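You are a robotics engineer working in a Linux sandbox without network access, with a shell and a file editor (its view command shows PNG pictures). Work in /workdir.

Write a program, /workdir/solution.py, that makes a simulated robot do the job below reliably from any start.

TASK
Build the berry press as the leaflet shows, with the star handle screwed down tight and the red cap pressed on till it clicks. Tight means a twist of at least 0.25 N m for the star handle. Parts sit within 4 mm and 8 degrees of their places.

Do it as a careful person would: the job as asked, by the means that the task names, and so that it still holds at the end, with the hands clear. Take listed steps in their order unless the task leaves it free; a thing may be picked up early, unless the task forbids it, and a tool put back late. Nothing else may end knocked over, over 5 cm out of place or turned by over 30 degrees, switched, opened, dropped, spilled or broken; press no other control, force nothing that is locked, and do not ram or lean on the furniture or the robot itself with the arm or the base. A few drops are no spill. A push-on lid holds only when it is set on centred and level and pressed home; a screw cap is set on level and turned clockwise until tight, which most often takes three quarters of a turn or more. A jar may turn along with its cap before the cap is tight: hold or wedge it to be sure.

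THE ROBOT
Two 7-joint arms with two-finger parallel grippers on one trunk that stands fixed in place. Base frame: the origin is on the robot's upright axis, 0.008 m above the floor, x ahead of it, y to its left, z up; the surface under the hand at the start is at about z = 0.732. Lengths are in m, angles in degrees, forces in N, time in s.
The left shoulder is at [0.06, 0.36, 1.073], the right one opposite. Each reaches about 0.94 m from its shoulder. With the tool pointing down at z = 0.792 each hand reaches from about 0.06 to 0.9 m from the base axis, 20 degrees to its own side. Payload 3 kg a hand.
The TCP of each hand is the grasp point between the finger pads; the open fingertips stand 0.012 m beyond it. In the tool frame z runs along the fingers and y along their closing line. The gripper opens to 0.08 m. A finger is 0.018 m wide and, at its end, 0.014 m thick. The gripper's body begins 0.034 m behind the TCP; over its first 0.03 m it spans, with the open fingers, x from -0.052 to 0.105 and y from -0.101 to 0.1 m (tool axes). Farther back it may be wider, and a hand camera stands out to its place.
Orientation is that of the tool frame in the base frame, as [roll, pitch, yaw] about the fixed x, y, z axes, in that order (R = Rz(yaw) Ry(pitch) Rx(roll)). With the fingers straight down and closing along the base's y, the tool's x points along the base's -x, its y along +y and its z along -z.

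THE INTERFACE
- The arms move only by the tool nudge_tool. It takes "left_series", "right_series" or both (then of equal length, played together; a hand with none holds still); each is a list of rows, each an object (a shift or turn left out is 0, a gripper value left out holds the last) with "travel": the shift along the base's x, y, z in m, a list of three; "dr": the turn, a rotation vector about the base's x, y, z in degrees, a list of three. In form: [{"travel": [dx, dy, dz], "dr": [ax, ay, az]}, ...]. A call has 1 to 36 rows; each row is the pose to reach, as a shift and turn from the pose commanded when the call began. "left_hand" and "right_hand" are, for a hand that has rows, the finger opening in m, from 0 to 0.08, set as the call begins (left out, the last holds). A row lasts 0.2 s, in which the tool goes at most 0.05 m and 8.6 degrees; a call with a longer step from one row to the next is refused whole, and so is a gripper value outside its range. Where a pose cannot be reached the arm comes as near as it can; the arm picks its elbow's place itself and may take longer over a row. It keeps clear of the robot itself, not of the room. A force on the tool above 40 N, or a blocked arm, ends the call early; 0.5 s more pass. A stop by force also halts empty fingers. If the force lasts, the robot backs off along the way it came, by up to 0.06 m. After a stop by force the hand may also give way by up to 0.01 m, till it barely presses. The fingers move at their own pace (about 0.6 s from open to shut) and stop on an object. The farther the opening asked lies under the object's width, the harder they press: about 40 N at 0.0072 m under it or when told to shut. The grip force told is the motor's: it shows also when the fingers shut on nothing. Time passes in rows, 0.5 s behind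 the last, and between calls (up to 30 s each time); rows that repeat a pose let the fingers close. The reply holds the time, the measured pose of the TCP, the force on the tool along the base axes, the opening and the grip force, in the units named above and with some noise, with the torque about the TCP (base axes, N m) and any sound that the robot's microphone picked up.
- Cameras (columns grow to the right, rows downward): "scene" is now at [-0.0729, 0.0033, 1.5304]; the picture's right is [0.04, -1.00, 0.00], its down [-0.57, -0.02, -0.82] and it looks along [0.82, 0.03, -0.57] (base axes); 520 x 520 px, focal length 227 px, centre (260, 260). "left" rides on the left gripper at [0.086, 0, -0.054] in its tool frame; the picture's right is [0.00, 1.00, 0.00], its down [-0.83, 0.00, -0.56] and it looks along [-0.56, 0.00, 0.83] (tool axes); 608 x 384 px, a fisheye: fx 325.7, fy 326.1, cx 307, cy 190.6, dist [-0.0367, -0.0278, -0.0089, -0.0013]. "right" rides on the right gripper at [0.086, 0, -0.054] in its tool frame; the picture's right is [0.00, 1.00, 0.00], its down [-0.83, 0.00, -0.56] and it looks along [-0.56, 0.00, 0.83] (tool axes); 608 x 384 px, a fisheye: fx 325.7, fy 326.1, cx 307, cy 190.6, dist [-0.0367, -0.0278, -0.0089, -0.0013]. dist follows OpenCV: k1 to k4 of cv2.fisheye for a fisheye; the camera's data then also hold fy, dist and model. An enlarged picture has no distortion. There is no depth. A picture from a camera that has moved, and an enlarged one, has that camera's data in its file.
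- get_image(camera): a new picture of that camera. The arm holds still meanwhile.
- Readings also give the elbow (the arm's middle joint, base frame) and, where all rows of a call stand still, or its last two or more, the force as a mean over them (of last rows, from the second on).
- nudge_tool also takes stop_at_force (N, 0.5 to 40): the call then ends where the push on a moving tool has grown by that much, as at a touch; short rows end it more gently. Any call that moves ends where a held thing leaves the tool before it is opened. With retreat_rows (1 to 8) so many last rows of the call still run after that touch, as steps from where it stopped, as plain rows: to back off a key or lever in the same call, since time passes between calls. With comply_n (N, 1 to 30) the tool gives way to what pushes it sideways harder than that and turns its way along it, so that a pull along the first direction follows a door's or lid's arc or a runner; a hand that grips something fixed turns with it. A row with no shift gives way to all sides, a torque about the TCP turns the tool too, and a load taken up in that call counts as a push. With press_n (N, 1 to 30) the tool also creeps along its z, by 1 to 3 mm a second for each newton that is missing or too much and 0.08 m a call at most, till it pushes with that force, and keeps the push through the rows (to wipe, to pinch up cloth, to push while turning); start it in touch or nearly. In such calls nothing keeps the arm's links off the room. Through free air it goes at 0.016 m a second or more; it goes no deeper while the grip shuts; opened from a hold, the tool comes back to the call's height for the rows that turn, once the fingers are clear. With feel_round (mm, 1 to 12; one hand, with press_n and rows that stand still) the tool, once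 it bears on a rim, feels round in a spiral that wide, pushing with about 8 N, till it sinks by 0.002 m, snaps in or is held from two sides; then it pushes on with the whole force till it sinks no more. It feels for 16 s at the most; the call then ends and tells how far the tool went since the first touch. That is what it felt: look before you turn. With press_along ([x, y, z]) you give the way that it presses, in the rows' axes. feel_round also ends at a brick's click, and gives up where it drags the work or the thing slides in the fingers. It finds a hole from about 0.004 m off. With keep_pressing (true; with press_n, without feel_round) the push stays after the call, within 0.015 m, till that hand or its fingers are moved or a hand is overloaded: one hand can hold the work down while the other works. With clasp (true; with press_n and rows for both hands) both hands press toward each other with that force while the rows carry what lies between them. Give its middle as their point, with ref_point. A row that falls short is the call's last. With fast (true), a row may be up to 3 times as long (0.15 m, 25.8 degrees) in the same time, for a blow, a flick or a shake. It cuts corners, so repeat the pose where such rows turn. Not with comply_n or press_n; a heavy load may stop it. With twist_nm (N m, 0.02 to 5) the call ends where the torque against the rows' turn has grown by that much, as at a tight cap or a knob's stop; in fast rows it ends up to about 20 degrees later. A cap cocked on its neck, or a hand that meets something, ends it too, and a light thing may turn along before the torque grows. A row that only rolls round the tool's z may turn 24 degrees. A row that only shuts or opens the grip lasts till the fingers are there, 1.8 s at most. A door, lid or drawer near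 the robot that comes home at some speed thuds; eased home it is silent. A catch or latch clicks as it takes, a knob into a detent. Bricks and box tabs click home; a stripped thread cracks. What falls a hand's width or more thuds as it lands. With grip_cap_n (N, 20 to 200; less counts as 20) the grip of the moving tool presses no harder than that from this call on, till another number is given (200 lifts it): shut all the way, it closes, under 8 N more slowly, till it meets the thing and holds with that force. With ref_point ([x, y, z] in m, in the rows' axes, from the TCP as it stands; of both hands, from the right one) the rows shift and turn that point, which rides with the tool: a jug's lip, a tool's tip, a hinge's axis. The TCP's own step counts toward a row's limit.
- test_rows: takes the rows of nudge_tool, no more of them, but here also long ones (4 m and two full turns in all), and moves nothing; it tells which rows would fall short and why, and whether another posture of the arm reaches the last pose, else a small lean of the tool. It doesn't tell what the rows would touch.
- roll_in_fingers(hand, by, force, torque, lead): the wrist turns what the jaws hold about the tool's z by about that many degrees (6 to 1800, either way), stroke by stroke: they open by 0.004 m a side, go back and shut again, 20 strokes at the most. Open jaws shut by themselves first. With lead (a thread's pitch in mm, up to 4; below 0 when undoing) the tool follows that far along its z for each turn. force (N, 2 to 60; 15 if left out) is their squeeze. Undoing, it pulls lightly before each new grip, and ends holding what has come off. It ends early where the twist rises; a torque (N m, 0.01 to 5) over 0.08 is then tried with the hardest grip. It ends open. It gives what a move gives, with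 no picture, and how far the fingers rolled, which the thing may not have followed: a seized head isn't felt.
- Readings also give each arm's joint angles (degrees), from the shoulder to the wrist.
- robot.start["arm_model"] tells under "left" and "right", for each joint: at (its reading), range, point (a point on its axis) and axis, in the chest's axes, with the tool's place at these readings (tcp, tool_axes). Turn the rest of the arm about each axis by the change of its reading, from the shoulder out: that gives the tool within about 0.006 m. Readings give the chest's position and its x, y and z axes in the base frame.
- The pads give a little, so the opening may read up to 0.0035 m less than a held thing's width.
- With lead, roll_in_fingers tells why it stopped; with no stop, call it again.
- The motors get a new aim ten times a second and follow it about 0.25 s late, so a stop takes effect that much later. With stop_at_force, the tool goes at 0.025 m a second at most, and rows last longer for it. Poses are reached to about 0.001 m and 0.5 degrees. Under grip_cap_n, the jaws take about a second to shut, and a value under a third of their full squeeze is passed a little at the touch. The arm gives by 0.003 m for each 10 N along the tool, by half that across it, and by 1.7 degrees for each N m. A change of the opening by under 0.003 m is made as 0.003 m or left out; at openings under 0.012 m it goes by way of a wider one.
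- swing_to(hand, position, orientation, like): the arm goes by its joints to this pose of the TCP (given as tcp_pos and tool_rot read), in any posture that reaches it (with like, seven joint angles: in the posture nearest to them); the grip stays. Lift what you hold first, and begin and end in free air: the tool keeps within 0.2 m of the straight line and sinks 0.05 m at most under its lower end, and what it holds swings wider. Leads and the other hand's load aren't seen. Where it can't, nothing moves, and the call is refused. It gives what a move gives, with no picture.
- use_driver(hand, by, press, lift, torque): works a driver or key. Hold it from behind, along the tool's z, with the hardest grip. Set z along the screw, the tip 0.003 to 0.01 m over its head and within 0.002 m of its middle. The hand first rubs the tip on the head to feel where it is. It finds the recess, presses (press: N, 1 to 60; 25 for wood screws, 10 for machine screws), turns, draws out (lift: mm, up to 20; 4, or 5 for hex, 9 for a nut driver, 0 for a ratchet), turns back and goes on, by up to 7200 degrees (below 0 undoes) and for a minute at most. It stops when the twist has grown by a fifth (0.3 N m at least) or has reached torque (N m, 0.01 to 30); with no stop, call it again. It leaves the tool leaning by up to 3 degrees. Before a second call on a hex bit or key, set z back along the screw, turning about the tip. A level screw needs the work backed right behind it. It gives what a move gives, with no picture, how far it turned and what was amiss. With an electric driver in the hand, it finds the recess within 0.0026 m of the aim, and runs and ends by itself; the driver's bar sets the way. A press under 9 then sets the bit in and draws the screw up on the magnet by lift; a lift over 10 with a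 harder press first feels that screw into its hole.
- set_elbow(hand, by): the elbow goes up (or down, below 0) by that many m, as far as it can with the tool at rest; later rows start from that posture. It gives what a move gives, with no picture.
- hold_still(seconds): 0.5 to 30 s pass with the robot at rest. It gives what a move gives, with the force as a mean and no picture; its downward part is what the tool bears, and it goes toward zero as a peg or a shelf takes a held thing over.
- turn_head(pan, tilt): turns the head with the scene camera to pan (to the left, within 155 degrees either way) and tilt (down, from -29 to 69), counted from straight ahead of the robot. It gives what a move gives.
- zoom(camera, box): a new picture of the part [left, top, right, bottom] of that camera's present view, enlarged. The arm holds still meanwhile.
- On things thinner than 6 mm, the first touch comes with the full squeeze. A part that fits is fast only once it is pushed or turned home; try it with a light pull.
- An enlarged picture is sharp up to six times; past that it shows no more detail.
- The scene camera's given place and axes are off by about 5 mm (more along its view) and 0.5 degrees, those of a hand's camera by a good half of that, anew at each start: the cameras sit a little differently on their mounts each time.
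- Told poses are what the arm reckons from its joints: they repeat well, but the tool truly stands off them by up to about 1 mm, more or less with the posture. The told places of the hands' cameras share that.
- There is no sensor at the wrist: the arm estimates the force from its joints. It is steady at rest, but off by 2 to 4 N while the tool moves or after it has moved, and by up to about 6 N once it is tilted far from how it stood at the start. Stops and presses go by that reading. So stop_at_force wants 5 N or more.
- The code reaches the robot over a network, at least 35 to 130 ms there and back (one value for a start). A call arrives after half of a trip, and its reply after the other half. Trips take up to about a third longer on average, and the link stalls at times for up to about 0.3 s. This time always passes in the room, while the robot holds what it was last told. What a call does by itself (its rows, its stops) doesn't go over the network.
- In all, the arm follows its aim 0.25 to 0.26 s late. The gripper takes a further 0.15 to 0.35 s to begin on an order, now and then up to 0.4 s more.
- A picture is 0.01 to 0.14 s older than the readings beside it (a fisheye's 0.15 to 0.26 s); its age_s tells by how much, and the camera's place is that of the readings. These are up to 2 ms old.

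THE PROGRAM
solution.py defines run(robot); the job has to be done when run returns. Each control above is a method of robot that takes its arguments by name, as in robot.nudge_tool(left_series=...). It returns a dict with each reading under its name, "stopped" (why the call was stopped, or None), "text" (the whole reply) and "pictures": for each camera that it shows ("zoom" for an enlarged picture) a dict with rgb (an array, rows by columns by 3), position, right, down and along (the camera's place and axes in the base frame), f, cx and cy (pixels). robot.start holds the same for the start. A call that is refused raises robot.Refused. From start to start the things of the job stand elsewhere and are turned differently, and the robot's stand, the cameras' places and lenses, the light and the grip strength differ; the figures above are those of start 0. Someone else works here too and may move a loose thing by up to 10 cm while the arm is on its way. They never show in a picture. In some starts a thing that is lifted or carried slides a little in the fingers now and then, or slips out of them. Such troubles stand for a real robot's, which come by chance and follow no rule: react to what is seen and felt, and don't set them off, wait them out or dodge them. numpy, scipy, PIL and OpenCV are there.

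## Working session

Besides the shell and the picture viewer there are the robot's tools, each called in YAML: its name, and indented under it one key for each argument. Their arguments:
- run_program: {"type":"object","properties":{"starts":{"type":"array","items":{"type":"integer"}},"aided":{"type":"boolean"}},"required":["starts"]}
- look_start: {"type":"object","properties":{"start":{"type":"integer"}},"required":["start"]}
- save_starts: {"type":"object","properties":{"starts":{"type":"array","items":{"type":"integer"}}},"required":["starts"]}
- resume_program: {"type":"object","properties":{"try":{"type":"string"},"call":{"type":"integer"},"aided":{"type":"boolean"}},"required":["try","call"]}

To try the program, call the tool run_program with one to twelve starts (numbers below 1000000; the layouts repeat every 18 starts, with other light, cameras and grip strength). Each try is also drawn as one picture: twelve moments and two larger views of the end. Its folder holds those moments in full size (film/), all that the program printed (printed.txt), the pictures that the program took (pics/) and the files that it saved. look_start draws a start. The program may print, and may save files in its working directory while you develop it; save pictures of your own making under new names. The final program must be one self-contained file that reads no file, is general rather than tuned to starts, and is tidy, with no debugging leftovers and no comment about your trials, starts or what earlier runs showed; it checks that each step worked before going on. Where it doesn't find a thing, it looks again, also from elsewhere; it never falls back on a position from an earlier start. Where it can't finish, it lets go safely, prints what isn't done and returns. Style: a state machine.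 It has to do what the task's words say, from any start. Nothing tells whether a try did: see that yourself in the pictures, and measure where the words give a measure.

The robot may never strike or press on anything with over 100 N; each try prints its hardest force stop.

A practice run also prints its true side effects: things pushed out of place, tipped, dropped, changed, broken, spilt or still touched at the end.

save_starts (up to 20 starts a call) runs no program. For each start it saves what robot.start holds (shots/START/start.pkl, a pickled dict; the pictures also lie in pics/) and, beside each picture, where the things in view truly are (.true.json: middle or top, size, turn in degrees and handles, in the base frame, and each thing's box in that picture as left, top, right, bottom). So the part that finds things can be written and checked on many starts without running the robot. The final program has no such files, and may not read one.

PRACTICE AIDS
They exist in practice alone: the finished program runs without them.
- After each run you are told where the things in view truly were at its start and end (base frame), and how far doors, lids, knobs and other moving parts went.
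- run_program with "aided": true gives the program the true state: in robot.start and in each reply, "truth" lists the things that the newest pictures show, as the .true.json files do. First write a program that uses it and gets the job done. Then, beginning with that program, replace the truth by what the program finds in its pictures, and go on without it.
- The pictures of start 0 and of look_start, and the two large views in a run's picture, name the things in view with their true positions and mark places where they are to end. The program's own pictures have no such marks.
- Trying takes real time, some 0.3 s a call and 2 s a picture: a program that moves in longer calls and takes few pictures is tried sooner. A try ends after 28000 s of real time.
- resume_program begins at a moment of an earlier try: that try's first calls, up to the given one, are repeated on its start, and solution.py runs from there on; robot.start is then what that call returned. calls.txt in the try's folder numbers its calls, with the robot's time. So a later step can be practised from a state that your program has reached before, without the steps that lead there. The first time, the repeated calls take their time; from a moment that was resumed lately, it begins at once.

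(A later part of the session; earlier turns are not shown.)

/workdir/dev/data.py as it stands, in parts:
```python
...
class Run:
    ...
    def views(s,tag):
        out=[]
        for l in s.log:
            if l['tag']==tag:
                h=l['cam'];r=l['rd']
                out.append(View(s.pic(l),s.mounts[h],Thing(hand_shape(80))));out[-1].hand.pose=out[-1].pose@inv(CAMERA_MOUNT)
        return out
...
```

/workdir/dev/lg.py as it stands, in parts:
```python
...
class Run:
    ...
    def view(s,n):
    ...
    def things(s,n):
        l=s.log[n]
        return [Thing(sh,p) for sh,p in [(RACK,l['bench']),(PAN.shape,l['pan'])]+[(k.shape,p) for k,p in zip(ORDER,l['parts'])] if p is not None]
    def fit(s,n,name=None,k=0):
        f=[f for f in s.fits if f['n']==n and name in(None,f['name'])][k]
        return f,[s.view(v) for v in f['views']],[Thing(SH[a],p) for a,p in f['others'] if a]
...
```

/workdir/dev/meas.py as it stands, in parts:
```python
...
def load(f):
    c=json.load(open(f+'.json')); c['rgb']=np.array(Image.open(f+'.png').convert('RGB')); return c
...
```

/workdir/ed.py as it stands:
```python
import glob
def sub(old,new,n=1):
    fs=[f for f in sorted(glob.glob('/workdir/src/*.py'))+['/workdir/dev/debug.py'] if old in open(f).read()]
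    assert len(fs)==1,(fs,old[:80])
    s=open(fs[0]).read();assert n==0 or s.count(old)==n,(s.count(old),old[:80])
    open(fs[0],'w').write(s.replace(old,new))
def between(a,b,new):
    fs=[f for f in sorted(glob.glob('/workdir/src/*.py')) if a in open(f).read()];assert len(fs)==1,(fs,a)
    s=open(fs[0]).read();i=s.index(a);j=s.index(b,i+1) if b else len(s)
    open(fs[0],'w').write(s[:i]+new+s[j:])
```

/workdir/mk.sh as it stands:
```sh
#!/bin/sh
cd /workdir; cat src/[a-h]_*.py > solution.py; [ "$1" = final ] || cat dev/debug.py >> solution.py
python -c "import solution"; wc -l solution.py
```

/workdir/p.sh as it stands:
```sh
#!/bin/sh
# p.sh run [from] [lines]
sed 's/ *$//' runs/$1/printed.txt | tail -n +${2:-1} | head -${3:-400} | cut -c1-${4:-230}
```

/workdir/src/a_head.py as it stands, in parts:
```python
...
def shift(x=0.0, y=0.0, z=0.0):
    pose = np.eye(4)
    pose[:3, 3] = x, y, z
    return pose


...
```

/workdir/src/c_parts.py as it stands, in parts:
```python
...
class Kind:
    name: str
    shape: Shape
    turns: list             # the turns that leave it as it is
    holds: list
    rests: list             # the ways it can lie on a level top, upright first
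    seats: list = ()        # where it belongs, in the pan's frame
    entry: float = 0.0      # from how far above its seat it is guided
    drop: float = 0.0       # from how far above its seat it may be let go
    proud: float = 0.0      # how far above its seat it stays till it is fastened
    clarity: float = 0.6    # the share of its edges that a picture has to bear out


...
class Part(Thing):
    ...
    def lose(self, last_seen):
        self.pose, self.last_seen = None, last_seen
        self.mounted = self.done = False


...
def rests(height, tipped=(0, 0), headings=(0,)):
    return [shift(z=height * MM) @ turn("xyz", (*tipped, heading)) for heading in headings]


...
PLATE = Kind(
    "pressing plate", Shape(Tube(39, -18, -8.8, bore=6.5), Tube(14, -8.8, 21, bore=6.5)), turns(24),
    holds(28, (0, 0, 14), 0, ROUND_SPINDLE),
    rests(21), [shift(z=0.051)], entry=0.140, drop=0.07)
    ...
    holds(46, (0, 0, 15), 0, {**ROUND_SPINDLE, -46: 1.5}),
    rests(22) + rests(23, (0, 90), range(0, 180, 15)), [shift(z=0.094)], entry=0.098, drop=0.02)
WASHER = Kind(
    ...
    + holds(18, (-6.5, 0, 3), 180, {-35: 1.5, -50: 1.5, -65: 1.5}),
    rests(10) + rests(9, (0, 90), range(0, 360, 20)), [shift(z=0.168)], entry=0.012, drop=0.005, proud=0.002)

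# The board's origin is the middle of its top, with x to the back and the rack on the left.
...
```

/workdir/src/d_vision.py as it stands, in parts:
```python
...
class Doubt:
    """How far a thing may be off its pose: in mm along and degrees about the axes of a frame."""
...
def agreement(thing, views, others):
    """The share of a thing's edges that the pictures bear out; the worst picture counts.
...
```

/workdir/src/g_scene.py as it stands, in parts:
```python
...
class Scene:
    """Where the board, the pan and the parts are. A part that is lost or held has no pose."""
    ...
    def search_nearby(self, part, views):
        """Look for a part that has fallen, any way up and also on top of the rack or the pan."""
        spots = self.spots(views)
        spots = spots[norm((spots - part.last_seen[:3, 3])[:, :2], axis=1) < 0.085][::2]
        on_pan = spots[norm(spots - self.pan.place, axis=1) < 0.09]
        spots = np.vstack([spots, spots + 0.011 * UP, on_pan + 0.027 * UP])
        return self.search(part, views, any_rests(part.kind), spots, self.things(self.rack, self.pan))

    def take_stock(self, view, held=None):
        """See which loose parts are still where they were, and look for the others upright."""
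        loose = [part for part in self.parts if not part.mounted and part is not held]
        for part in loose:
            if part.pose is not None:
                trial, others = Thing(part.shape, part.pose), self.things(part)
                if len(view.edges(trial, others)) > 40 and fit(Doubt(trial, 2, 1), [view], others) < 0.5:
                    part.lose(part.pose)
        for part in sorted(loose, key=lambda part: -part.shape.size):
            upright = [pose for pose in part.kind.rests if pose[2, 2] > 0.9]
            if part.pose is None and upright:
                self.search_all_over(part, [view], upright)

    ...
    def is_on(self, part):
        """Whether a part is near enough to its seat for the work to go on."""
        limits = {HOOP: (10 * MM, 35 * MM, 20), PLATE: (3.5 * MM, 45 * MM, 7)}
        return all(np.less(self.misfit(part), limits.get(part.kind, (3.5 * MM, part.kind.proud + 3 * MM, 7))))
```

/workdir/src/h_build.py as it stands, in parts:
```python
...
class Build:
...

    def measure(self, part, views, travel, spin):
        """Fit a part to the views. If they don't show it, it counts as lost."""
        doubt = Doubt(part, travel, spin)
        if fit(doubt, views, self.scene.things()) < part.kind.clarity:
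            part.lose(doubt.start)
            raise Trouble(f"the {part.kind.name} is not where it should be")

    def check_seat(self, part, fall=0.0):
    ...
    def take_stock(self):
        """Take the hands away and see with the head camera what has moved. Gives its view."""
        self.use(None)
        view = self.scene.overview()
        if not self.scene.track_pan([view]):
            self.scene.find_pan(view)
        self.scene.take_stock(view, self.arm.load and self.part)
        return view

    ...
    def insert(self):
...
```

```bash
cd /workdir; N=$(grep -n 'APPROACH pressing' runs/035_start120/printed.txt | head -1 | cut -d: -f1); ./p.sh 035_start120 $((N-3)) 70 200
```

```text
      #340 fit pan v2 q0.83 moved [ 0.1 -0.  -0.2] [-0.   0.   0.1] tilt 0/0 err [-1.2  0.8  0. ]
      #340 fit hoop v2 q0.81 moved [-0.8 -0.5 -9.4] [ 0.2 -0.5 -0. ] tilt 1/1 err [-0.9  0.9  0.8]
      misfit [0.9 0.8 0.6] hoop d1@302 z75 t1 | -0 -3 -2 0 -3 -3 0 0
589.2 # 340 APPROACH pressing plate l [-15  21  42 129  21  19 -71] w 0.0796 cpu 57
      #345 fit plate v1 q0.89 moved [0.4 0.6 5.7] [-0.4  0.   0. ] tilt 11/11 err [ 0.2  0.2 -0.7]
      #348 fit plate v2 q0.78 moved [-0.3  0.2  1. ] [-0.5  0.1  0. ] tilt 10/11 err [-0.2  0.4  0.4]
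606.1 # 348 PICK pressing plate r [ 20  41 -13  98 -26  61 -51] w 0.056 cpu 62 cost 0.20 lift 0 hold 0
      #353 fit plate v1 q0.89 moved [-0.6 -0.2 -0.1] [-0.  -0.2 -0. ] tilt 10/11 err [0.8 0.3 0.1]
      #353 fit plate v1 q0.85 moved [-0.7 -0.3 -0.1] [-0.1 -0.5 -0.1] tilt 11/11 err [0.8 0.3 0.1]
616.5 # 353 CARRY pressing plate r [ 19  42 -13  98 -27  60 -50] w 0.0272 cpu 62
      #356 fit plate v1 q0.79 moved [-0.1  0.2 -0.1] [-0.1 -0.1 -0.1] tilt 0/0 err [-0.1  1.3 -0.3]
      #356 fit plate v1 q0.78 moved [-0.1  0.2 -0.2] [-0.2 -0.3 -0.2] tilt 1/0 err [-0.1  1.3 -0.2]
      #356 fit pan v1 q0.85 moved [-0.  -0.3  0. ] [-0. -0.  0.] tilt 0/0 err [-1.2  0.5  0. ]
625.0 # 357 INSERT pressing plate r [ 45  41  -1  82 -50  68 -65] w 0.0272 cpu 65 cost 2.83 lift 34 hold -1
638.1 # 361 INSPECT pressing plate r [ 45  46  -2  82 -52  65 -61] w 0.0352 cpu 65
      #367 fit pan v2 q0.79 moved [ 0.1 -0.   0. ] [-0.  -0.   0.2] tilt 0/0 err [-1.1  0.4  0.1]
      #367 fit plate v2 q0.56 moved [-0.4 -0.3 -9.5] [-0.8 -0.2  0. ] tilt 1/0 err [-0.4 -0.2  0.7]
inspect: the pressing plate is not where it should be
643.2 # 367 RECOVER pressing plate r [ 46  47   2  75 -49  59 -76] w 0.0796 cpu 66
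647.2 # 369 FIND pressing plate r [ 46  43   3  75 -48  62 -79] w 0.0796 cpu 66
    891.7 # 473 set_elbow [] [0.3875, -0.2766, 0.9217] [-1.4, -4.1, -2.9] 0.0796
find: the pressing plate is not to be seen
900.5 # 477 RECOVER pressing plate r [-45 -10   7 162  67  65  31] w 0.0796 cpu 98
905.3 # 479 FIND pressing plate r [-49 -20  10 162  63  71  39] w 0.0796 cpu 98
      #499 fit plate v2 q0.55 moved [-0.6 -0.6 -9.3] [-0.4 -0.4  0. ] tilt 1/0 err [-0.6 -0.4  0.9]
    983.3 # 517 set_elbow [] [0.6686, -0.2841, 0.9219] [-0.1, -2.9, 0.8] 0.0796
    990.6 # 520 set_elbow [] [0.4197, 0.4998, 1.0696] [-1.1, 0.1, -1.2] 0.0796
    1087.5 # 559 set_elbow [] [0.365, -0.1247, 0.9221] [-0.8, -2.8, -3.9] 0.0796
    1105.2 # 566 set_elbow [] [0.4199, 0.4998, 1.0699] [-0.3, -0.5, 1.1] 0.0796
      #573 fit plate v2 q0.56 moved [-2.9 -1.2 -7.4] [-3.9 -0.2  0.5] tilt 4/0 err [-3.  -1.   2.7]
    1155.7 # 587 set_elbow [] [0.3877, -0.2762, 0.9215] [0.0, -4.3, -3.5] 0.0796
find: the pressing plate is not to be seen
1164.5 # 591 RECOVER pressing plate r [-44 -10   6 162  67  65  31] w 0.0796 cpu 129
1169.1 # 593 FIND pressing plate r [-44 -20   5 162  63  70  39] w 0.0796 cpu 129
      #613 fit plate v2 q0.58 moved [-0.6 -0.5 -9. ] [-0.3 -0.2 -0.1] tilt 0/0 err [-0.7 -0.3  1.2]
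      #639 fit plate v2 q0.75 moved [-0.4 -0.3 -9.7] [-0.6  0.3  0. ] tilt 0/0 err [-0.4 -0.1  0.5]
1265.8 # 639 INSPECT pressing plate l [ 81  40 -44 107 -46  41 -64] w 0.0796 cpu 145
      #645 fit pan v2 q0.89 moved [ 0.3 -0.3 -0. ] [0.  0.  0.3] tilt 0/0 err [-0.9  0.1  0. ]
      #645 fit plate v2 q0.76 moved [ 0.1 -0.5  0.2] [-0.  -0.3  0. ] tilt 1/0 err [-0.4 -0.6  0.4]
      misfit [0.5 0.4 0.5] hoop d1@302 z75 t1 plate d1@249 z51 t0 | -0 -0 0 0 -2 0 0 0
1272.6 # 645 APPROACH spacer l [ 92  34 -54 127 -57  35 -51] w 0.0796 cpu 146
      #648 fit block v1 q0.96 moved [-2.8  0.3  5.5] [ 0.3 -0.7 -3.1] tilt 20/20 err [0.1 1.2 0.1]
      #651 fit block v2 q0.88 moved [-0.2 -0.4  0.6] [ 0.2 -0.2  0. ] tilt 20/20 err [-0.1  0.8  0.7]
1284.0 # 651 PICK spacer l [ 63  43 -30  98  48  69  19] w 0.0736 cpu 148 cost 0.18 lift 0 hold 0
      #656 fit block v1 q0.93 moved [-0.1 -0.1  0.4] [0. 0. 0.] tilt 20/20 err [-0.4 -0.1  0.4]
      #656 fit block v1 q0.93 moved [-0.4 -0.2  0.6] [ 0.  -0.1  0. ] tilt 20/20 err [-0.3 -0.1  0.1]
1293.6 # 656 CARRY spacer l [ 62  45 -29  97  47  68  20] w 0.0456 cpu 148
      #659 fit block v1 q0.96 moved [ 0.1  0.2 -0.5] [-0.  -0.1 -0. ] tilt 0/1 err [-0.4  0.5  0.5]
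      #659 fit block v1 q0.97 moved [ 0.2  0.3 -0.7] [-0.2 -0.7 -0.3] tilt 1/1 err [-0.4  0.4  0.6]
      #659 fit pan v1 q0.87 moved [-0.4  0.1 -0. ] [-0.   0.  -0.1] tilt 0/0 err [-1.3  0.2 -0. ]
      #661 fit block v1 q0.97 moved [ 0.3 -0.6  0.3] [-0.  -0.1 -0. ] tilt 0/0 err [-0.9  0.1  0.3]
      #661 fit block v1 q0.97 moved [ 0.2 -0.5  0.3] [-0.2 -0.6 -0.2] tilt 1/0 err [-0.9 -0.   0.3]
      #661 fit pan v1 q0.90 moved [-0.   0.2 -0. ] [-0.  0.  0.] tilt 0/0 err [-1.3  0.4 -0. ]
      #663 fit block v1 q0.97 moved [-0.3  0.2  0.1] [-0.  -0.1 -0. ] tilt 0/0 err [-0.5  0.5  0.2]
      #663 fit block v1 q0.97 moved [-0.5  0.3  0.1] [-0.1 -0.4 -0.2] tilt 0/0 err [-0.5  0.4  0. ]
      #663 fit pan v1 q0.87 moved [-0.1 -0.1 -0.1] [-0.   0.  -0.1] tilt 0/0 err [-1.4  0.4 -0.1]
1307.1 # 664 INSERT spacer l [ 67  38 -36  96 -29  59 -69] w 0.0456 cpu 151 cost 0.79 lift 2 hold -1
1319.5 # 668 INSPECT spacer l [ 66  43 -35  95 -28  56 -66] w 0.0524 cpu 151
      #674 fit pan v2 q0.82 moved [0.7 0.2 0.1] [-0.   0.  -0.1] tilt 0/0 err [-0.7  0.6 -0. ]
      #674 fit block v2 q0.79 moved [ 1.2 -0.1 -0.1] [-1.  0.  0.] tilt 1/0 err [-0.1 -0.2  0.7]
      misfit [0.7 0.7 0.7] hoop d1@302 z75 t1 plate d1@249 z51 t0 block d0@181 z94 t0 | -0 -0 0 0 1 0 0 0
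1324.0 # 674 APPROACH washer l [ 73  37 -35 106 -31  56 -59] w 0.0796 cpu 152
      #680 fit washer v1 q0.86 moved [11.3 -2.3 -1.2] [-3.7 -2.4  3.1] tilt 36/34 err [-0.6  1.1  2.4]
      #683 fit washer v2 q0.87 moved [ 0.1 -0.2 -0.8] [ 0.7 -0.8 -0.5] tilt 35/34 err [-0.4  0.8  1.7]
1342.8 # 683 PICK washer r [ -23   54   36   94  -81   38 -110] w 0.0576 cpu 154 cost 0.42 lift 0 hold 3
      #688 fit washer v1 q0.96 moved [0.6 0.  0.3] [-0.  0. -0.] tilt 35/34 err [-0.6 -0.1  1. ]
      #688 fit washer v1 q0.96 moved [0.7 0.1 0.3] [-0.1  2.9 -0.1] tilt 33/34 err [-0.4 -0.2  1. ]
1352.0 # 688 CARRY washer r [ -23   55   35   93  -83   36 -108] w 0.0284 cpu 154
      #691 fit washer v1 q0.93 moved [ 0.4 -0.1 -0.5] [0. 0. 0.] tilt 0/2 err [-1.   0.9  1.1]
      #691 fit washer v1 q0.94 moved [ 1.2 -0.1 -1. ] [0.1 1.1 0.2] tilt 1/2 err [-1.   0.9  2. ]
```

```bash
cd /workdir; cat dev/lg.py; export OMP_NUM_THREADS=1 OPENBLAS_NUM_THREADS=1; python dev/lg.py 035_start120 "367:pressing plate" "645:pressing plate" 2>&1 | cut -c1-200 | tail -5
```

```text
import pickle,glob,time,sys,os
os.environ['OMP_NUM_THREADS']=os.environ['OPENBLAS_NUM_THREADS']='1'
from PIL import Image
for f in sorted(glob.glob('/workdir/src/[a-h]_*.py')): exec(compile(open(f).read(),f,'exec'))
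np.set_printoptions(suppress=True,linewidth=200,precision=2)
KINDS={k.name:k for k in(PAN,STAVE,HOOP,PLATE,SPACER,WASHER,HANDLE,CAP)}
SH={n:k.shape for n,k in KINDS.items()};SH['rack']=RACK;SH['board']=BOARD_WITH_STAVES
ORDER=[STAVE]*8+[HOOP,PLATE,SPACER,WASHER,HANDLE,CAP]
class Run:
    def __init__(s,d):
        d='/workdir/runs/'+d;s.d=d;log=pickle.load(open(d+'/log.pkl','rb'))
        fs=sorted((f for f in glob.glob(d+'/pics/*.png') if '/000_' not in f),key=lambda f:int(f.split('/')[-1].split('_')[0]))
        if len(fs)!=len(log): print('pics',len(fs),len(log))
        for l,f in zip(log,fs): l['file']=f
        s.log={l['n']:l for l in log}
        s.fits=pickle.load(open(d+'/fits.pkl','rb')) if os.path.exists(d+'/fits.pkl') else []
    def pic(s,n): l=s.log[n];return dict(l['pic'],rgb=np.array(Image.open(l['file']).convert('RGB')))
    def view(s,n):
        l=s.log[n];m=Thing(None,l['mount'])
        if l['cam']=='scene':
            T=[]
            while 'zoom' in s.log[n]['file']: T.insert(0,s.pic(n));n-=1
            rows={}
            for t in T: rows.setdefault(round(t['cy']),[]).append(t['rgb'])
            return View(dict(T[0],rgb=np.vstack([np.hstack(r) for r in rows.values()])),m)
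        return View(s.pic(n),m,Thing(hand_shape(round(l['opening']/MM)),l['tool']))
    def things(s,n):
        l=s.log[n]
        return [Thing(sh,p) for sh,p in [(RACK,l['bench']),(PAN.shape,l['pan'])]+[(k.shape,p) for k,p in zip(ORDER,l['parts'])] if p is not None]
    def fit(s,n,name=None,k=0):
        f=[f for f in s.fits if f['n']==n and name in(None,f['name'])][k]
        return f,[s.view(v) for v in f['views']],[Thing(SH[a],p) for a,p in f['others'] if a]
    def doubt(s,f):
        d=Doubt(Thing(SH[f['name']],f['start']),1,1,f['frame']);d.spread=f['spread'];return d
def overlay(v,things,others=(),size=380,crop=True,marks=True):
    P=np.vstack([v.project(t.skin) for t in things]);c=(P.min(0)+P.max(0))/2;h=np.ptp(P,axis=0).max()*.6+6
    if not crop: c=v.corner/2;h=v.corner.max()/2
    k=size/(2*h);M=np.array([[k,0,size/2-k*c[0]],[0,k,size/2-k*c[1]]])
    im=cv2.warpAffine(v.rgb,M,(size,size),flags=cv2.INTER_CUBIC)
    for u in (v.spots*k+M[:,2]).round().astype(int):
        if marks and 0<=u[0]<size and 0<=u[1]<size: im[u[1],u[0]]=(0,255,255)
    for t in things:
        e=v.edges(t,others)
        if not len(e) or not marks: continue
        for u in v.project(carry(t.pose,e[:,:3])): cv2.circle(im,tuple((u*k+M[:,2]).round().astype(int).tolist()),1,(255,0,0),-1)
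        for u in v.project(v.misses(e,t.pose,.0005)[0]): cv2.circle(im,tuple((u*k+M[:,2]).round().astype(int).tolist()),1,(0,0,255),-1)
    return im if v.hand is None else im[::-1,::-1].copy()
def sheet(ims,cols,out='/workdir/a.png'):
    ims=list(ims)
    while len(ims)%cols: ims.append(ims[0]*0)
    Image.fromarray(np.vstack([np.hstack(ims[i:i+cols]) for i in range(0,len(ims),cols)])).save(out)
def err(a,b):
    t,r=change(b,a);return np.r_[t*1000,np.degrees(r)].round(1)
if __name__=='__main__':
    ims=[]
    for a in sys.argv[1:]:
        if '_start' in a: R=Run(a);continue
        n,_,name=a.partition(':');f,V,O=R.fit(int(n),next((k for k in SH if name and name in k),None))
        ims+=[overlay(v,[Thing(SH[f['name']],f['pose'])],O) for v in V]
    sheet(ims,min(len(ims),4))
```

View /workdir/a.png

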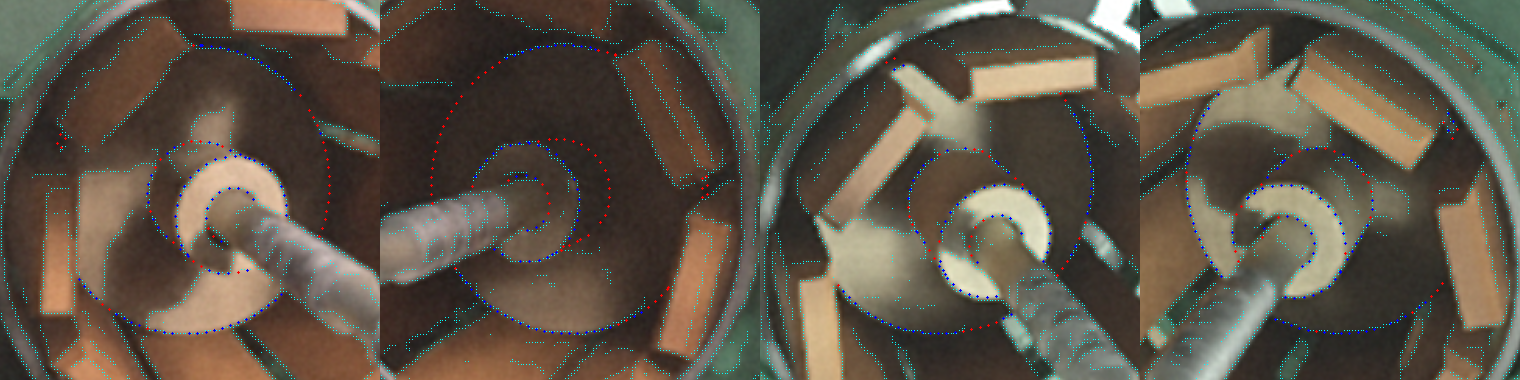

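```bash
cd /workdir; cat > dev/st.py <<'E'
import pickle,glob,collections,numpy as np,sys
D=collections.defaultdict(list)
for f in sorted(glob.glob('runs/*/fits.pkl')):
    if int(f[5:8])<int(sys.argv[1]): continue
    try: F=pickle.load(open(f,'rb'))
    except Exception: continue
    for x in F:
        if x['state'] in('approach','inspect','screw','press','settle','finish'): D[x['state'],x['name'],min(len(x['views']),2)].append(x['q'])
for k in sorted(D,key=str):
    q=np.sort(D[k]);print(k,len(q),q[:7].round(2),'med',np.median(q).round(2))
E
python dev/st.py 22; export OMP_NUM_THREADS=1 OPENBLAS_NUM_THREADS=1; python dev/lg.py 035_start118 "444:cap" "543:cap" 2>&1 | cut -c1-200 | tail -5
```

```text
('approach', 'hoop', 1) 8 [0.8  0.84 0.84 0.85 0.87 0.88 0.88] med 0.86
('approach', 'hoop', 2) 8 [0.8  0.81 0.82 0.84 0.87 0.87 0.89] med 0.86
('approach', 'pressing plate', 1) 6 [0.75 0.76 0.79 0.8  0.85 0.89] med 0.8
('approach', 'pressing plate', 2) 6 [0.01 0.63 0.74 0.77 0.78 0.79] med 0.75
('approach', 'red cap', 1) 10 [0.5  0.6  0.89 0.9  0.9  0.92 0.94] med 0.91
('approach', 'red cap', 2) 8 [0.48 0.54 0.58 0.58 0.87 0.89 0.97] med 0.73
('approach', 'spacer', 1) 5 [0.82 0.92 0.95 0.96 0.97] med 0.95
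('approach', 'spacer', 2) 5 [0.81 0.86 0.88 0.88 0.92] med 0.88
('approach', 'star handle', 1) 5 [0.76 0.77 0.81 0.86 0.94] med 0.81
('approach', 'star handle', 2) 5 [0.7  0.76 0.79 0.81 0.88] med 0.79
('approach', 'stave', 1) 64 [0.8  0.81 0.82 0.83 0.83 0.84 0.84] med 0.9
('approach', 'stave', 2) 64 [0.62 0.66 0.66 0.68 0.7  0.71 0.71] med 0.84
('approach', 'washer', 1) 6 [0.72 0.77 0.78 0.86 0.88 0.89] med 0.82
('approach', 'washer', 2) 9 [0.02 0.7  0.72 0.79 0.79 0.86 0.86] med 0.79
('finish', 'hoop', 2) 4 [0.87 0.88 0.88 0.92] med 0.88
('finish', 'pan', 2) 4 [0.8  0.81 0.83 0.88] med 0.82
('inspect', 'hoop', 2) 17 [0.7  0.83 0.85 0.86 0.87 0.87 0.89] med 0.9
('inspect', 'pan', 2) 107 [0.67 0.68 0.69 0.7  0.71 0.71 0.71] med 0.83
('inspect', 'pressing plate', 2) 7 [0.33 0.56 0.7  0.7  0.75 0.76 0.77] med 0.7
('inspect', 'red cap', 2) 4 [0.92 0.94 0.97 0.98] med 0.96
('inspect', 'spacer', 2) 5 [0.79 0.79 0.83 0.86 0.87] med 0.83
('inspect', 'star handle', 2) 5 [0.79 0.83 0.86 0.87 0.89] med 0.86
('inspect', 'stave', 2) 64 [0.63 0.76 0.77 0.78 0.79 0.79 0.8 ] med 0.85
('inspect', 'washer', 2) 5 [0.78 0.81 0.88 0.9  0.91] med 0.88
('press', 'pan', 2) 4 [0.73 0.75 0.76 0.77] med 0.75
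('press', 'red cap', 2) 4 [0.93 0.94 0.96 0.98] med 0.95
('screw', 'pan', 2) 5 [0.75 0.75 0.76 0.78 0.86] med 0.76
('screw', 'star handle', 2) 5 [0.79 0.81 0.82 0.84 0.86] med 0.82
('settle', 'hoop', 2) 103 [0.29 0.3  0.32 0.37 0.66 0.68 0.74] med 0.86
('settle', 'pan', 2) 103 [0.62 0.64 0.68 0.69 0.69 0.7  0.71] med 0.75
```

View /workdir/a.png

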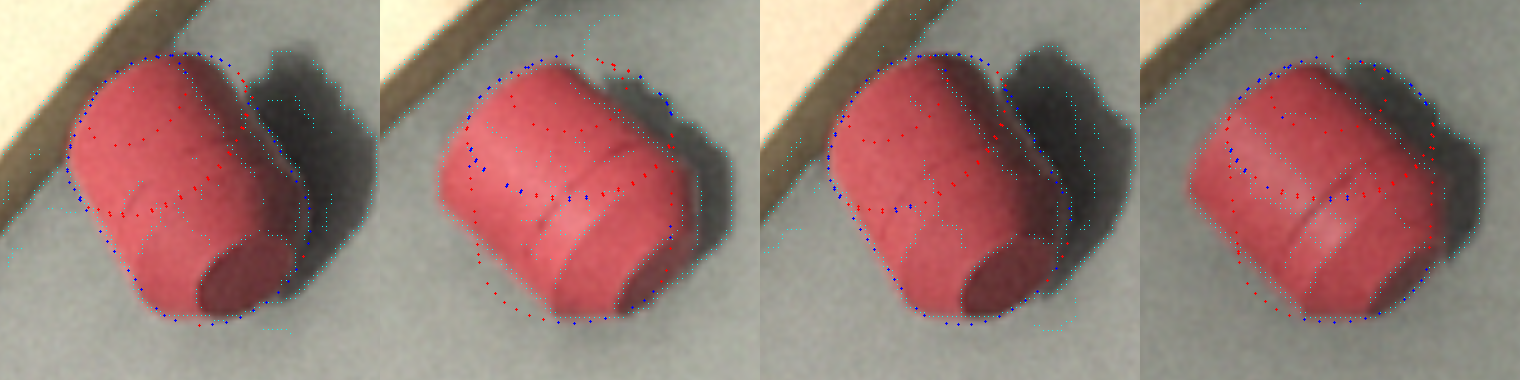

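```bash
cd /workdir; grep -n -B4 -A14 'inspect: the pressing' runs/035_start108/printed.txt | cut -c1-170; export OMP_NUM_THREADS=1 OPENBLAS_NUM_THREADS=1; N=$(grep -B1 'inspect: the pressing' runs/035_start108/printed.txt | head -1 | sed 's/.*#\([0-9]*\) .*/\1/'); python dev/lg.py 035_start108 "$N:plate" 2>&1 | cut -c1-200 | tail -5
python - <<'E'
import pickle,glob,collections,numpy as np,sys
D=collections.defaultdict(list)
for f in sorted(glob.glob('runs/*/fits.pkl')):
    if int(f[5:8])<14: continue
    F=pickle.load(open(f,'rb'));d=collections.defaultdict(float)
    for x in F:
        if x['state']=='calibrate': d[x['name']]=max(d[x['name']],x['q'])
    for k in d: D[k].append(d[k])
for k in D: print(k,np.sort(D[k]).round(2))
E
```

```text
158-516.2 # 322 INSERT pressing plate r [ 58  35 -23  96 -44  51 -72] w 0.027 cpu 62 cost 2.66 lift 32 hold -1
159-529.1 # 326 INSPECT pressing plate r [ 57  41 -22  96 -46  47 -68] w 0.035 cpu 62 
160-      #332 fit pan v2 q0.79 moved [-0.   0.2 -0. ] [-0.  -0.   0.2] tilt 0/0 err [0.3 0.2 0.3]
161-      #332 fit plate v2 q0.33 moved [-0.  -0.7 -9.7] [-0.7  0.1 -0. ] tilt 1/0 err [ 1.  -0.1  0.6]
162:inspect: the pressing plate is not where it should be
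163-533.8 # 332 RECOVER pressing plate r [ 58  49 -17  76 -39  59 -73] w 0.08 cpu 63 
164-537.5 # 334 FIND pressing plate r [ 58  45 -17  76 -39  63 -76] w 0.08 cpu 63 
165-      #380 fit plate v2 q0.69 moved [ -1.6  -1.4 -10. ] [-0.6 -0.4  0. ] tilt 1/0 err [-0.6 -0.8  0.3]
166-631.0 # 380 INSPECT pressing plate l [ 78  42 -39 101 -47  43 -64] w 0.08 cpu 79 
167-      #386 fit pan v2 q0.77 moved [-0.5 -0.4 -0. ] [ 0.  -0.   0.1] tilt 0/0 err [-1.5 -1.1  0.2]
168-      #386 fit plate v2 q0.75 moved [-0.5 -0.4 -0. ] [ 0.2 -0.   0. ] tilt 1/0 err [-1.  -1.2  0.2]
169-      misfit [0.6 0.  0.7] hoop d1@279 z76 t1 plate d1@279 z51 t0 | 0 -1 0 0 -2 0 0 -0
170-637.4 # 386 APPROACH spacer l [ 88  35 -47 121 -57  37 -52] w 0.08 cpu 80 
171-      #391 fit block v1 q0.97 moved [-5.1  3.6  4.2] [-0.3  1.7 -0.5] tilt 16/16 err [ 0.9 -0.9 -2. ]
172-      #394 fit block v2 q0.86 moved [-0.2  0.1  1.4] [-0.2  0.   0.1] tilt 16/16 err [ 0.7 -0.8 -0.6]
173-653.0 # 394 PICK spacer r [ 15  41 -16  99 -15  68 -54] w 0.0741 cpu 82 cost 0.15 lift 0 hold 0
174-      #399 fit block v1 q0.58 moved [ 0.2 -1.3 -0.4] [ 0.  -0.1  0. ] tilt 16/17 err [ 1.6 -0.5 -0.8]
175-      #399 fit block v1 q0.38 moved [ 9.  -0.4 -3.3] [-0.4  9.1 -0.5] tilt 11/17 err [-0.8 -5.6  6.6]
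176-661.6 # 399 CARRY spacer r [ 15  41 -15 101 -15  66 -53] w 0.045 cpu 83 
pan [0.89 0.9  0.9  0.91 0.91 0.91 0.91 0.91 0.91 0.92 0.92 0.92 0.92 0.93
 0.93 0.93 0.94]
board [0.82 0.82 0.82 0.83 0.83 0.83 0.86 0.86 0.86 0.87 0.87 0.87 0.88 0.88
 0.89 0.89 0.9 ]
stave [0.45 0.79 0.95 0.95 0.95 0.95 0.96 0.96 0.96 0.96 0.96 0.96 0.96 0.96
 0.97 0.97 0.97]
hoop [0.86 0.86 0.87 0.88 0.88 0.88 0.89 0.9  0.91 0.91 0.92 0.92 0.92 0.93
 0.94 0.94 0.97]
pressing plate [0.86 0.87 0.87 0.87 0.9  0.9  0.9  0.9  0.91 0.91 0.92 0.92 0.92 0.93
 0.93 0.94 0.94]
spacer [0.91 0.91 0.92 0.92 0.93 0.94 0.94 0.94 0.94 0.94 0.94 0.95 0.95 0.95
 0.95 0.95 0.95]
star handle [0.75 0.79 0.79 0.8  0.8  0.81 0.81 0.82 0.82 0.82 0.82 0.83 0.83 0.84
 0.84 0.84 0.86]
washer [0.76 0.8  0.82 0.82 0.83 0.84 0.85 0.88 0.89 0.89 0.89 0.89 0.9  0.92
 0.92 0.93 0.94]
red cap [0.4  0.44 0.48 0.49 0.56 0.58 0.6  0.88 0.91 0.91 0.93 0.93 0.94 0.94
 0.95 0.96 0.96]
None [0.63 0.63 0.66 0.66 0.67 0.69 0.72 0.72 0.81 0.94 0.96 0.96]
```

View /workdir/a.png

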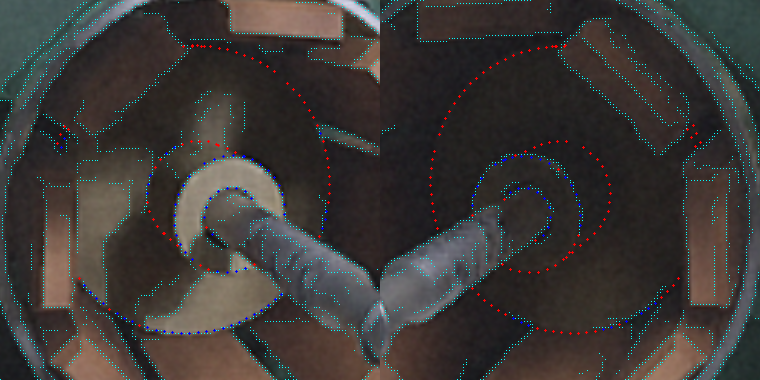

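```bash
cd /workdir; export OMP_NUM_THREADS=1 OPENBLAS_NUM_THREADS=1; python - <<'E'
from ed import *
sub('''    def measure(self, part, views, travel, spin):
        """Fit a part to the views. If they don't show it, it counts as lost."""
        doubt = Doubt(part, travel, spin)
        if fit(doubt, views, self.scene.things()) < part.kind.clarity:
''','''    def measure(self, part, views, travel, spin):
        """Fit a part to the views. If they don't show it, it counts as lost."""
        doubt = Doubt(part, travel, spin)
        share = fit(doubt, views, self.scene.things())
        in_shade = part.kind is PLATE and self.scene.is_on(part)
        if share < part.kind.clarity / (3 if in_shade else 1):
''')
sub('clarity: float = 0.6 ','clarity: float = 0.57')
sub('entry=0.098, drop=0.02)','entry=0.098, drop=0.02, clarity=0.64)')
sub('''    rests(10) + rests(9, (0, 90), range(0, 360, 20)), [shift(z=0.168)], entry=0.012, drop=0.005, proud=0.002)''',
'''    rests(10) + rests(9, (0, 90), range(0, 360, 20)),
    [shift(z=0.168)], entry=0.012, drop=0.005, proud=0.002, clarity=0.68)''')
sub('self.scene.take_stock(view, self.arm.load and self.part)','self.scene.take_stock(view, self.part if self.part.pose is None else None)')
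sub('''    def take_stock(self, view, held=None):''','''    def take_stock(self, view, apart=None):''')
sub('and part is not held]','and part is not apart]')
E
cat dev/dry.py; cat > /tmp/t.py <<'E'
import sys;sys.path.insert(0,'dev')
from lg import *
R=Run('035_start118');l=R.log[444]
V=[R.view(441),R.view(444)]
S=Scene(None);S.pan.pose=l['pan'];S.bench.pose=S.rack.pose=l['bench']
for p,q in zip(S.parts,l['parts']): p.pose=q
c=S.parts[-1];c.lose(c.pose)
t=time.time();print(S.search_nearby(c,V),time.time()-t);print(c.pose, agreement(c,V,[]))
print([x for x in l['truth'] if 'cap' in x['name']])
E
python /tmp/t.py 2>&1 | cut -c1-300 | tail
```

```text
import pickle,glob,json,sys,time
for f in sorted(glob.glob('/workdir/src/[a-h]_*.py')): exec(compile(open(f).read(),f,'exec'))
np.set_printoptions(suppress=True,linewidth=200,precision=2)
class R: pass
def make(s):
    r=R();r.start=pickle.load(open(f'/workdir/shots/{s}/start.pkl','rb'));B=Build(r);S=B.scene
    tr=json.load(open(f'/workdir/shots/{s}/pics/000_scene.true.json'))['things'];T={t['name'].split()[-1]:t for t in tr}
    z0=T['pan']['foot_top_z'][0];S.pan.pose=shift(*T['pan']['centre'][:2],z0)@turn('z',T['pan']['yaw'])@shift(0,.012)
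    c=np.mean([t['centre'] for t in tr if 'stave' in t['name']],0)
    S.bench.pose=S.rack.pose=P=shift(c[0],c[1],z0)@turn('z',(T['stave']['yaw']%180)-90)@shift(0,-.223)
    for p,h in zip(S.parts,HOLDERS): p.pose=P@h
    for p,n in zip(S.parts[8:],'hoop plate block washer handle cap'.split()):
        if n not in T: continue
        t=T[n];q=within(P,t['centre']);k=np.argmin(abs(abs(q[:2])-[.128,.39]));o=P[:3,k]*np.sign(q[k])
        p.pose=nudged(shift(*t['centre'])@turn('z',t['yaw']),spin=np.cross(UP,o)*np.radians(t['tilt']))
    S.bench.shape=Shape(BOARD,TABLE,Block(LEAFLET_CORNERS*[1.03,1.04,1.03]+[260,-260,-9]))
    def use(a): B.arm=a
    B.use=use
    return B,S
if __name__=='__main__':
  for s in sys.argv[1:]:
    B,S=make(s);t0=time.time();st=B.best_stand();d=change(S.pan.pose,st)
    o=f'{s:>3} {B.hardship([S.pan.pose,st])} {(d[0][:2]*1000).round()} {np.degrees(d[1][2]):.0f} {time.time()-t0:.0f}s |';S.pan.pose=st
    while B.next_part()==B.approach:
        p=B.part
        try:
            B.plan(p);put=B.put_stance(B.arm,p,B.hold)
            if not put: o+=' PARK';raise Trouble()
            p.seat=min(p.kind.seats,key=lambda s:norm((S.pan.pose@s-put.tool@inv(B.hold.tool))[:3,3]))
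            o+=f' {B.arm.side[0]}{p.kind.holds.index(B.hold)}:{B.grasp.cost:.1f}/{put.cost-60*(put.lift-p.kind.proud-MM):.1f}/{put.lift*1000:.0f}'
        except Trouble as e: o+=' FAIL';p.seat=S.free_seats(p.kind)[0]
        p.pose=S.pan.pose@p.seat;p.mounted=True
        if p.kind in(HOOP,CAP):
            try: o+=' clasp '+str([round(float(x.cost),1) for x in B.clasp_stances(S.pan.pose@HOOP.seats[0],S.first(HOOP)).values()])
            except Trouble: o+=' NOCLASP'
    print(o,round(time.time()-t0),flush=True)
True 4.834597110748291
[[-0.01  0.05 -1.    0.62]
 [-0.72  0.69  0.04  0.25]
 [ 0.69  0.72  0.03  0.74]
 [ 0.    0.    0.    1.  ]] 0.9129151569237166
[{'name': 'spindle cap', 'centre': [0.623, 0.253, 0.743], 'size': [0.018, 0.018, 0.02], 'yaw': 87.0, 'tilt': 90, 'foot_top_z': [0.732, 0.753]}]
```

```bash
cd /workdir; export OMP_NUM_THREADS=1 OPENBLAS_NUM_THREADS=1; sed -i 's/p.mounted=True/p.mounted=p.done=True/' dev/dry.py; ./mk.sh; (timeout 500 python dev/dry.py 29 47 22 7 2>&1 | cut -c1-420 | head -8) & (timeout 500 python dev/dry.py 43 4 56 55 2>&1 | cut -c1-420 | head -8); wait
```

```text
1681 solution.py
 43 [ inf 0.76] [-83.  24.] -15 2s | l4:0.6/0.6/1 l4:0.5/0.9/6 l4:0.7/1.9/1 l4:0.5/1.0/1 l0:0.6/0.7/1 l4:0.5/1.8/1 l4:0.7/0.9/1 l0:0.6/1.0/1 r2:0.4/0.6/32 clasp [0.5, 0.5] r0:0.4/0.7/34 r0:0.2/0.7/5 r0:0.2/0.6/1 r0:0.2/0.4/9 r0:1.1/0.4/3 clasp [0.5, 0.5] 17
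  4 [ inf 0.85] [-53.  18.] 0 1s | l0:0.8/0.8/1 l4:0.7/1.1/6 l4:0.7/1.2/1 l4:0.5/0.7/1 l4:0.9/0.7/6 l4:0.6/0.8/6 l0:1.1/1.4/1 l0:1.1/1.4/1 r0:0.8/0.9/32 clasp [0.8, 0.6] r0:0.5/1.1/34 r0:0.4/1.0/5 r0:0.4/0.9/1 r2:0.3/0.7/9 l2:0.5/0.4/3 clasp [0.6, 0.8] 10
 56 [ inf 0.85] [-74.   5.] 0 1s | l0:0.8/0.8/1 l4:0.6/1.0/6 l4:0.6/0.9/1 l4:0.7/0.6/1 l4:0.8/0.7/1 l4:0.6/0.8/6 l0:1.3/1.5/1 l0:1.3/1.4/1 r2:0.6/0.7/32 clasp [0.5, 0.5] r0:0.6/0.8/34 r0:0.1/0.8/5 r0:0.5/0.8/1 r3:0.2/0.2/9 l3:0.6/0.4/3 clasp [0.5, 0.5] 13
 55 [0.9 0.9] [0. 0.] 0 1s | l4:0.5/0.7/1 l4:0.5/0.8/6 l4:0.5/1.5/1 l4:0.5/0.8/1 l4:0.6/0.6/1 l0:1.0/1.1/1 l0:1.1/0.7/1 l0:1.0/1.2/1 l2:1.0/0.7/32 clasp [0.6, 0.9] r0:1.0/1.8/36 l0:0.4/0.8/5 l0:0.8/0.7/1 l0:1.1/0.5/9 l2:0.3/0.4/3 clasp [0.6, 0.9] 9
 29 [ inf 0.76] [-111.   25.] -15 1s | l0:0.7/0.8/1 l4:0.6/0.9/6 l4:0.6/2.0/1 l4:0.5/1.2/1 l0:0.8/0.7/1 l4:0.5/1.9/1 l4:0.6/0.7/6 l4:0.6/0.8/6 r0:1.0/0.8/32 clasp [0.6, 0.5] r0:1.0/1.0/34 r0:0.5/0.9/5 r4:1.0/1.1/8 r2:0.2/0.4/9 12
 47 [ inf 0.76] [-111.   25.] -15 1s | l0:0.7/0.8/1 l4:0.6/0.9/6 l4:0.6/1.9/1 l4:0.5/1.1/1 l0:0.8/0.6/1 l4:0.6/1.8/1 l4:0.6/1.0/1 l4:0.6/0.8/6 r0:1.0/0.8/32 clasp [0.6, 0.5] r0:1.0/1.0/34 r0:0.4/0.9/5 r4:0.9/1.1/8 r2:0.2/0.4/9 l4:3.4/0.5/3 clasp [0.5, 0.6] 12
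 22 [ inf 1.17] [-82.  34.] 0 1s | l0:0.8/0.8/1 l4:0.5/1.6/6 l4:0.6/1.2/1 l4:0.7/0.7/1 l4:0.7/1.0/1 l4:0.5/0.8/6 l0:1.0/1.9/1 r4:1.2/1.1/6 r2:0.7/0.8/32 clasp [0.6, 0.5] r0:0.5/0.9/34 r0:0.3/0.8/5 r0:0.4/0.8/1 r3:0.2/0.3/9 11
  7 [ inf 0.77] [-83.  24.] -15 1s | l4:0.6/0.7/1 l4:0.5/0.9/6 l4:0.7/1.9/1 l4:0.5/1.0/1 l0:0.6/0.6/1 l4:0.5/1.8/1 l4:0.7/0.9/1 l0:0.7/1.1/1 r2:0.4/0.6/32 clasp [0.5, 0.5] r0:0.4/0.7/34 r0:0.2/0.7/5 r0:0.2/0.6/1 r0:0.2/0.4/9 l0:0.3/0.6/3 clasp [0.5, 0.5] 14
```

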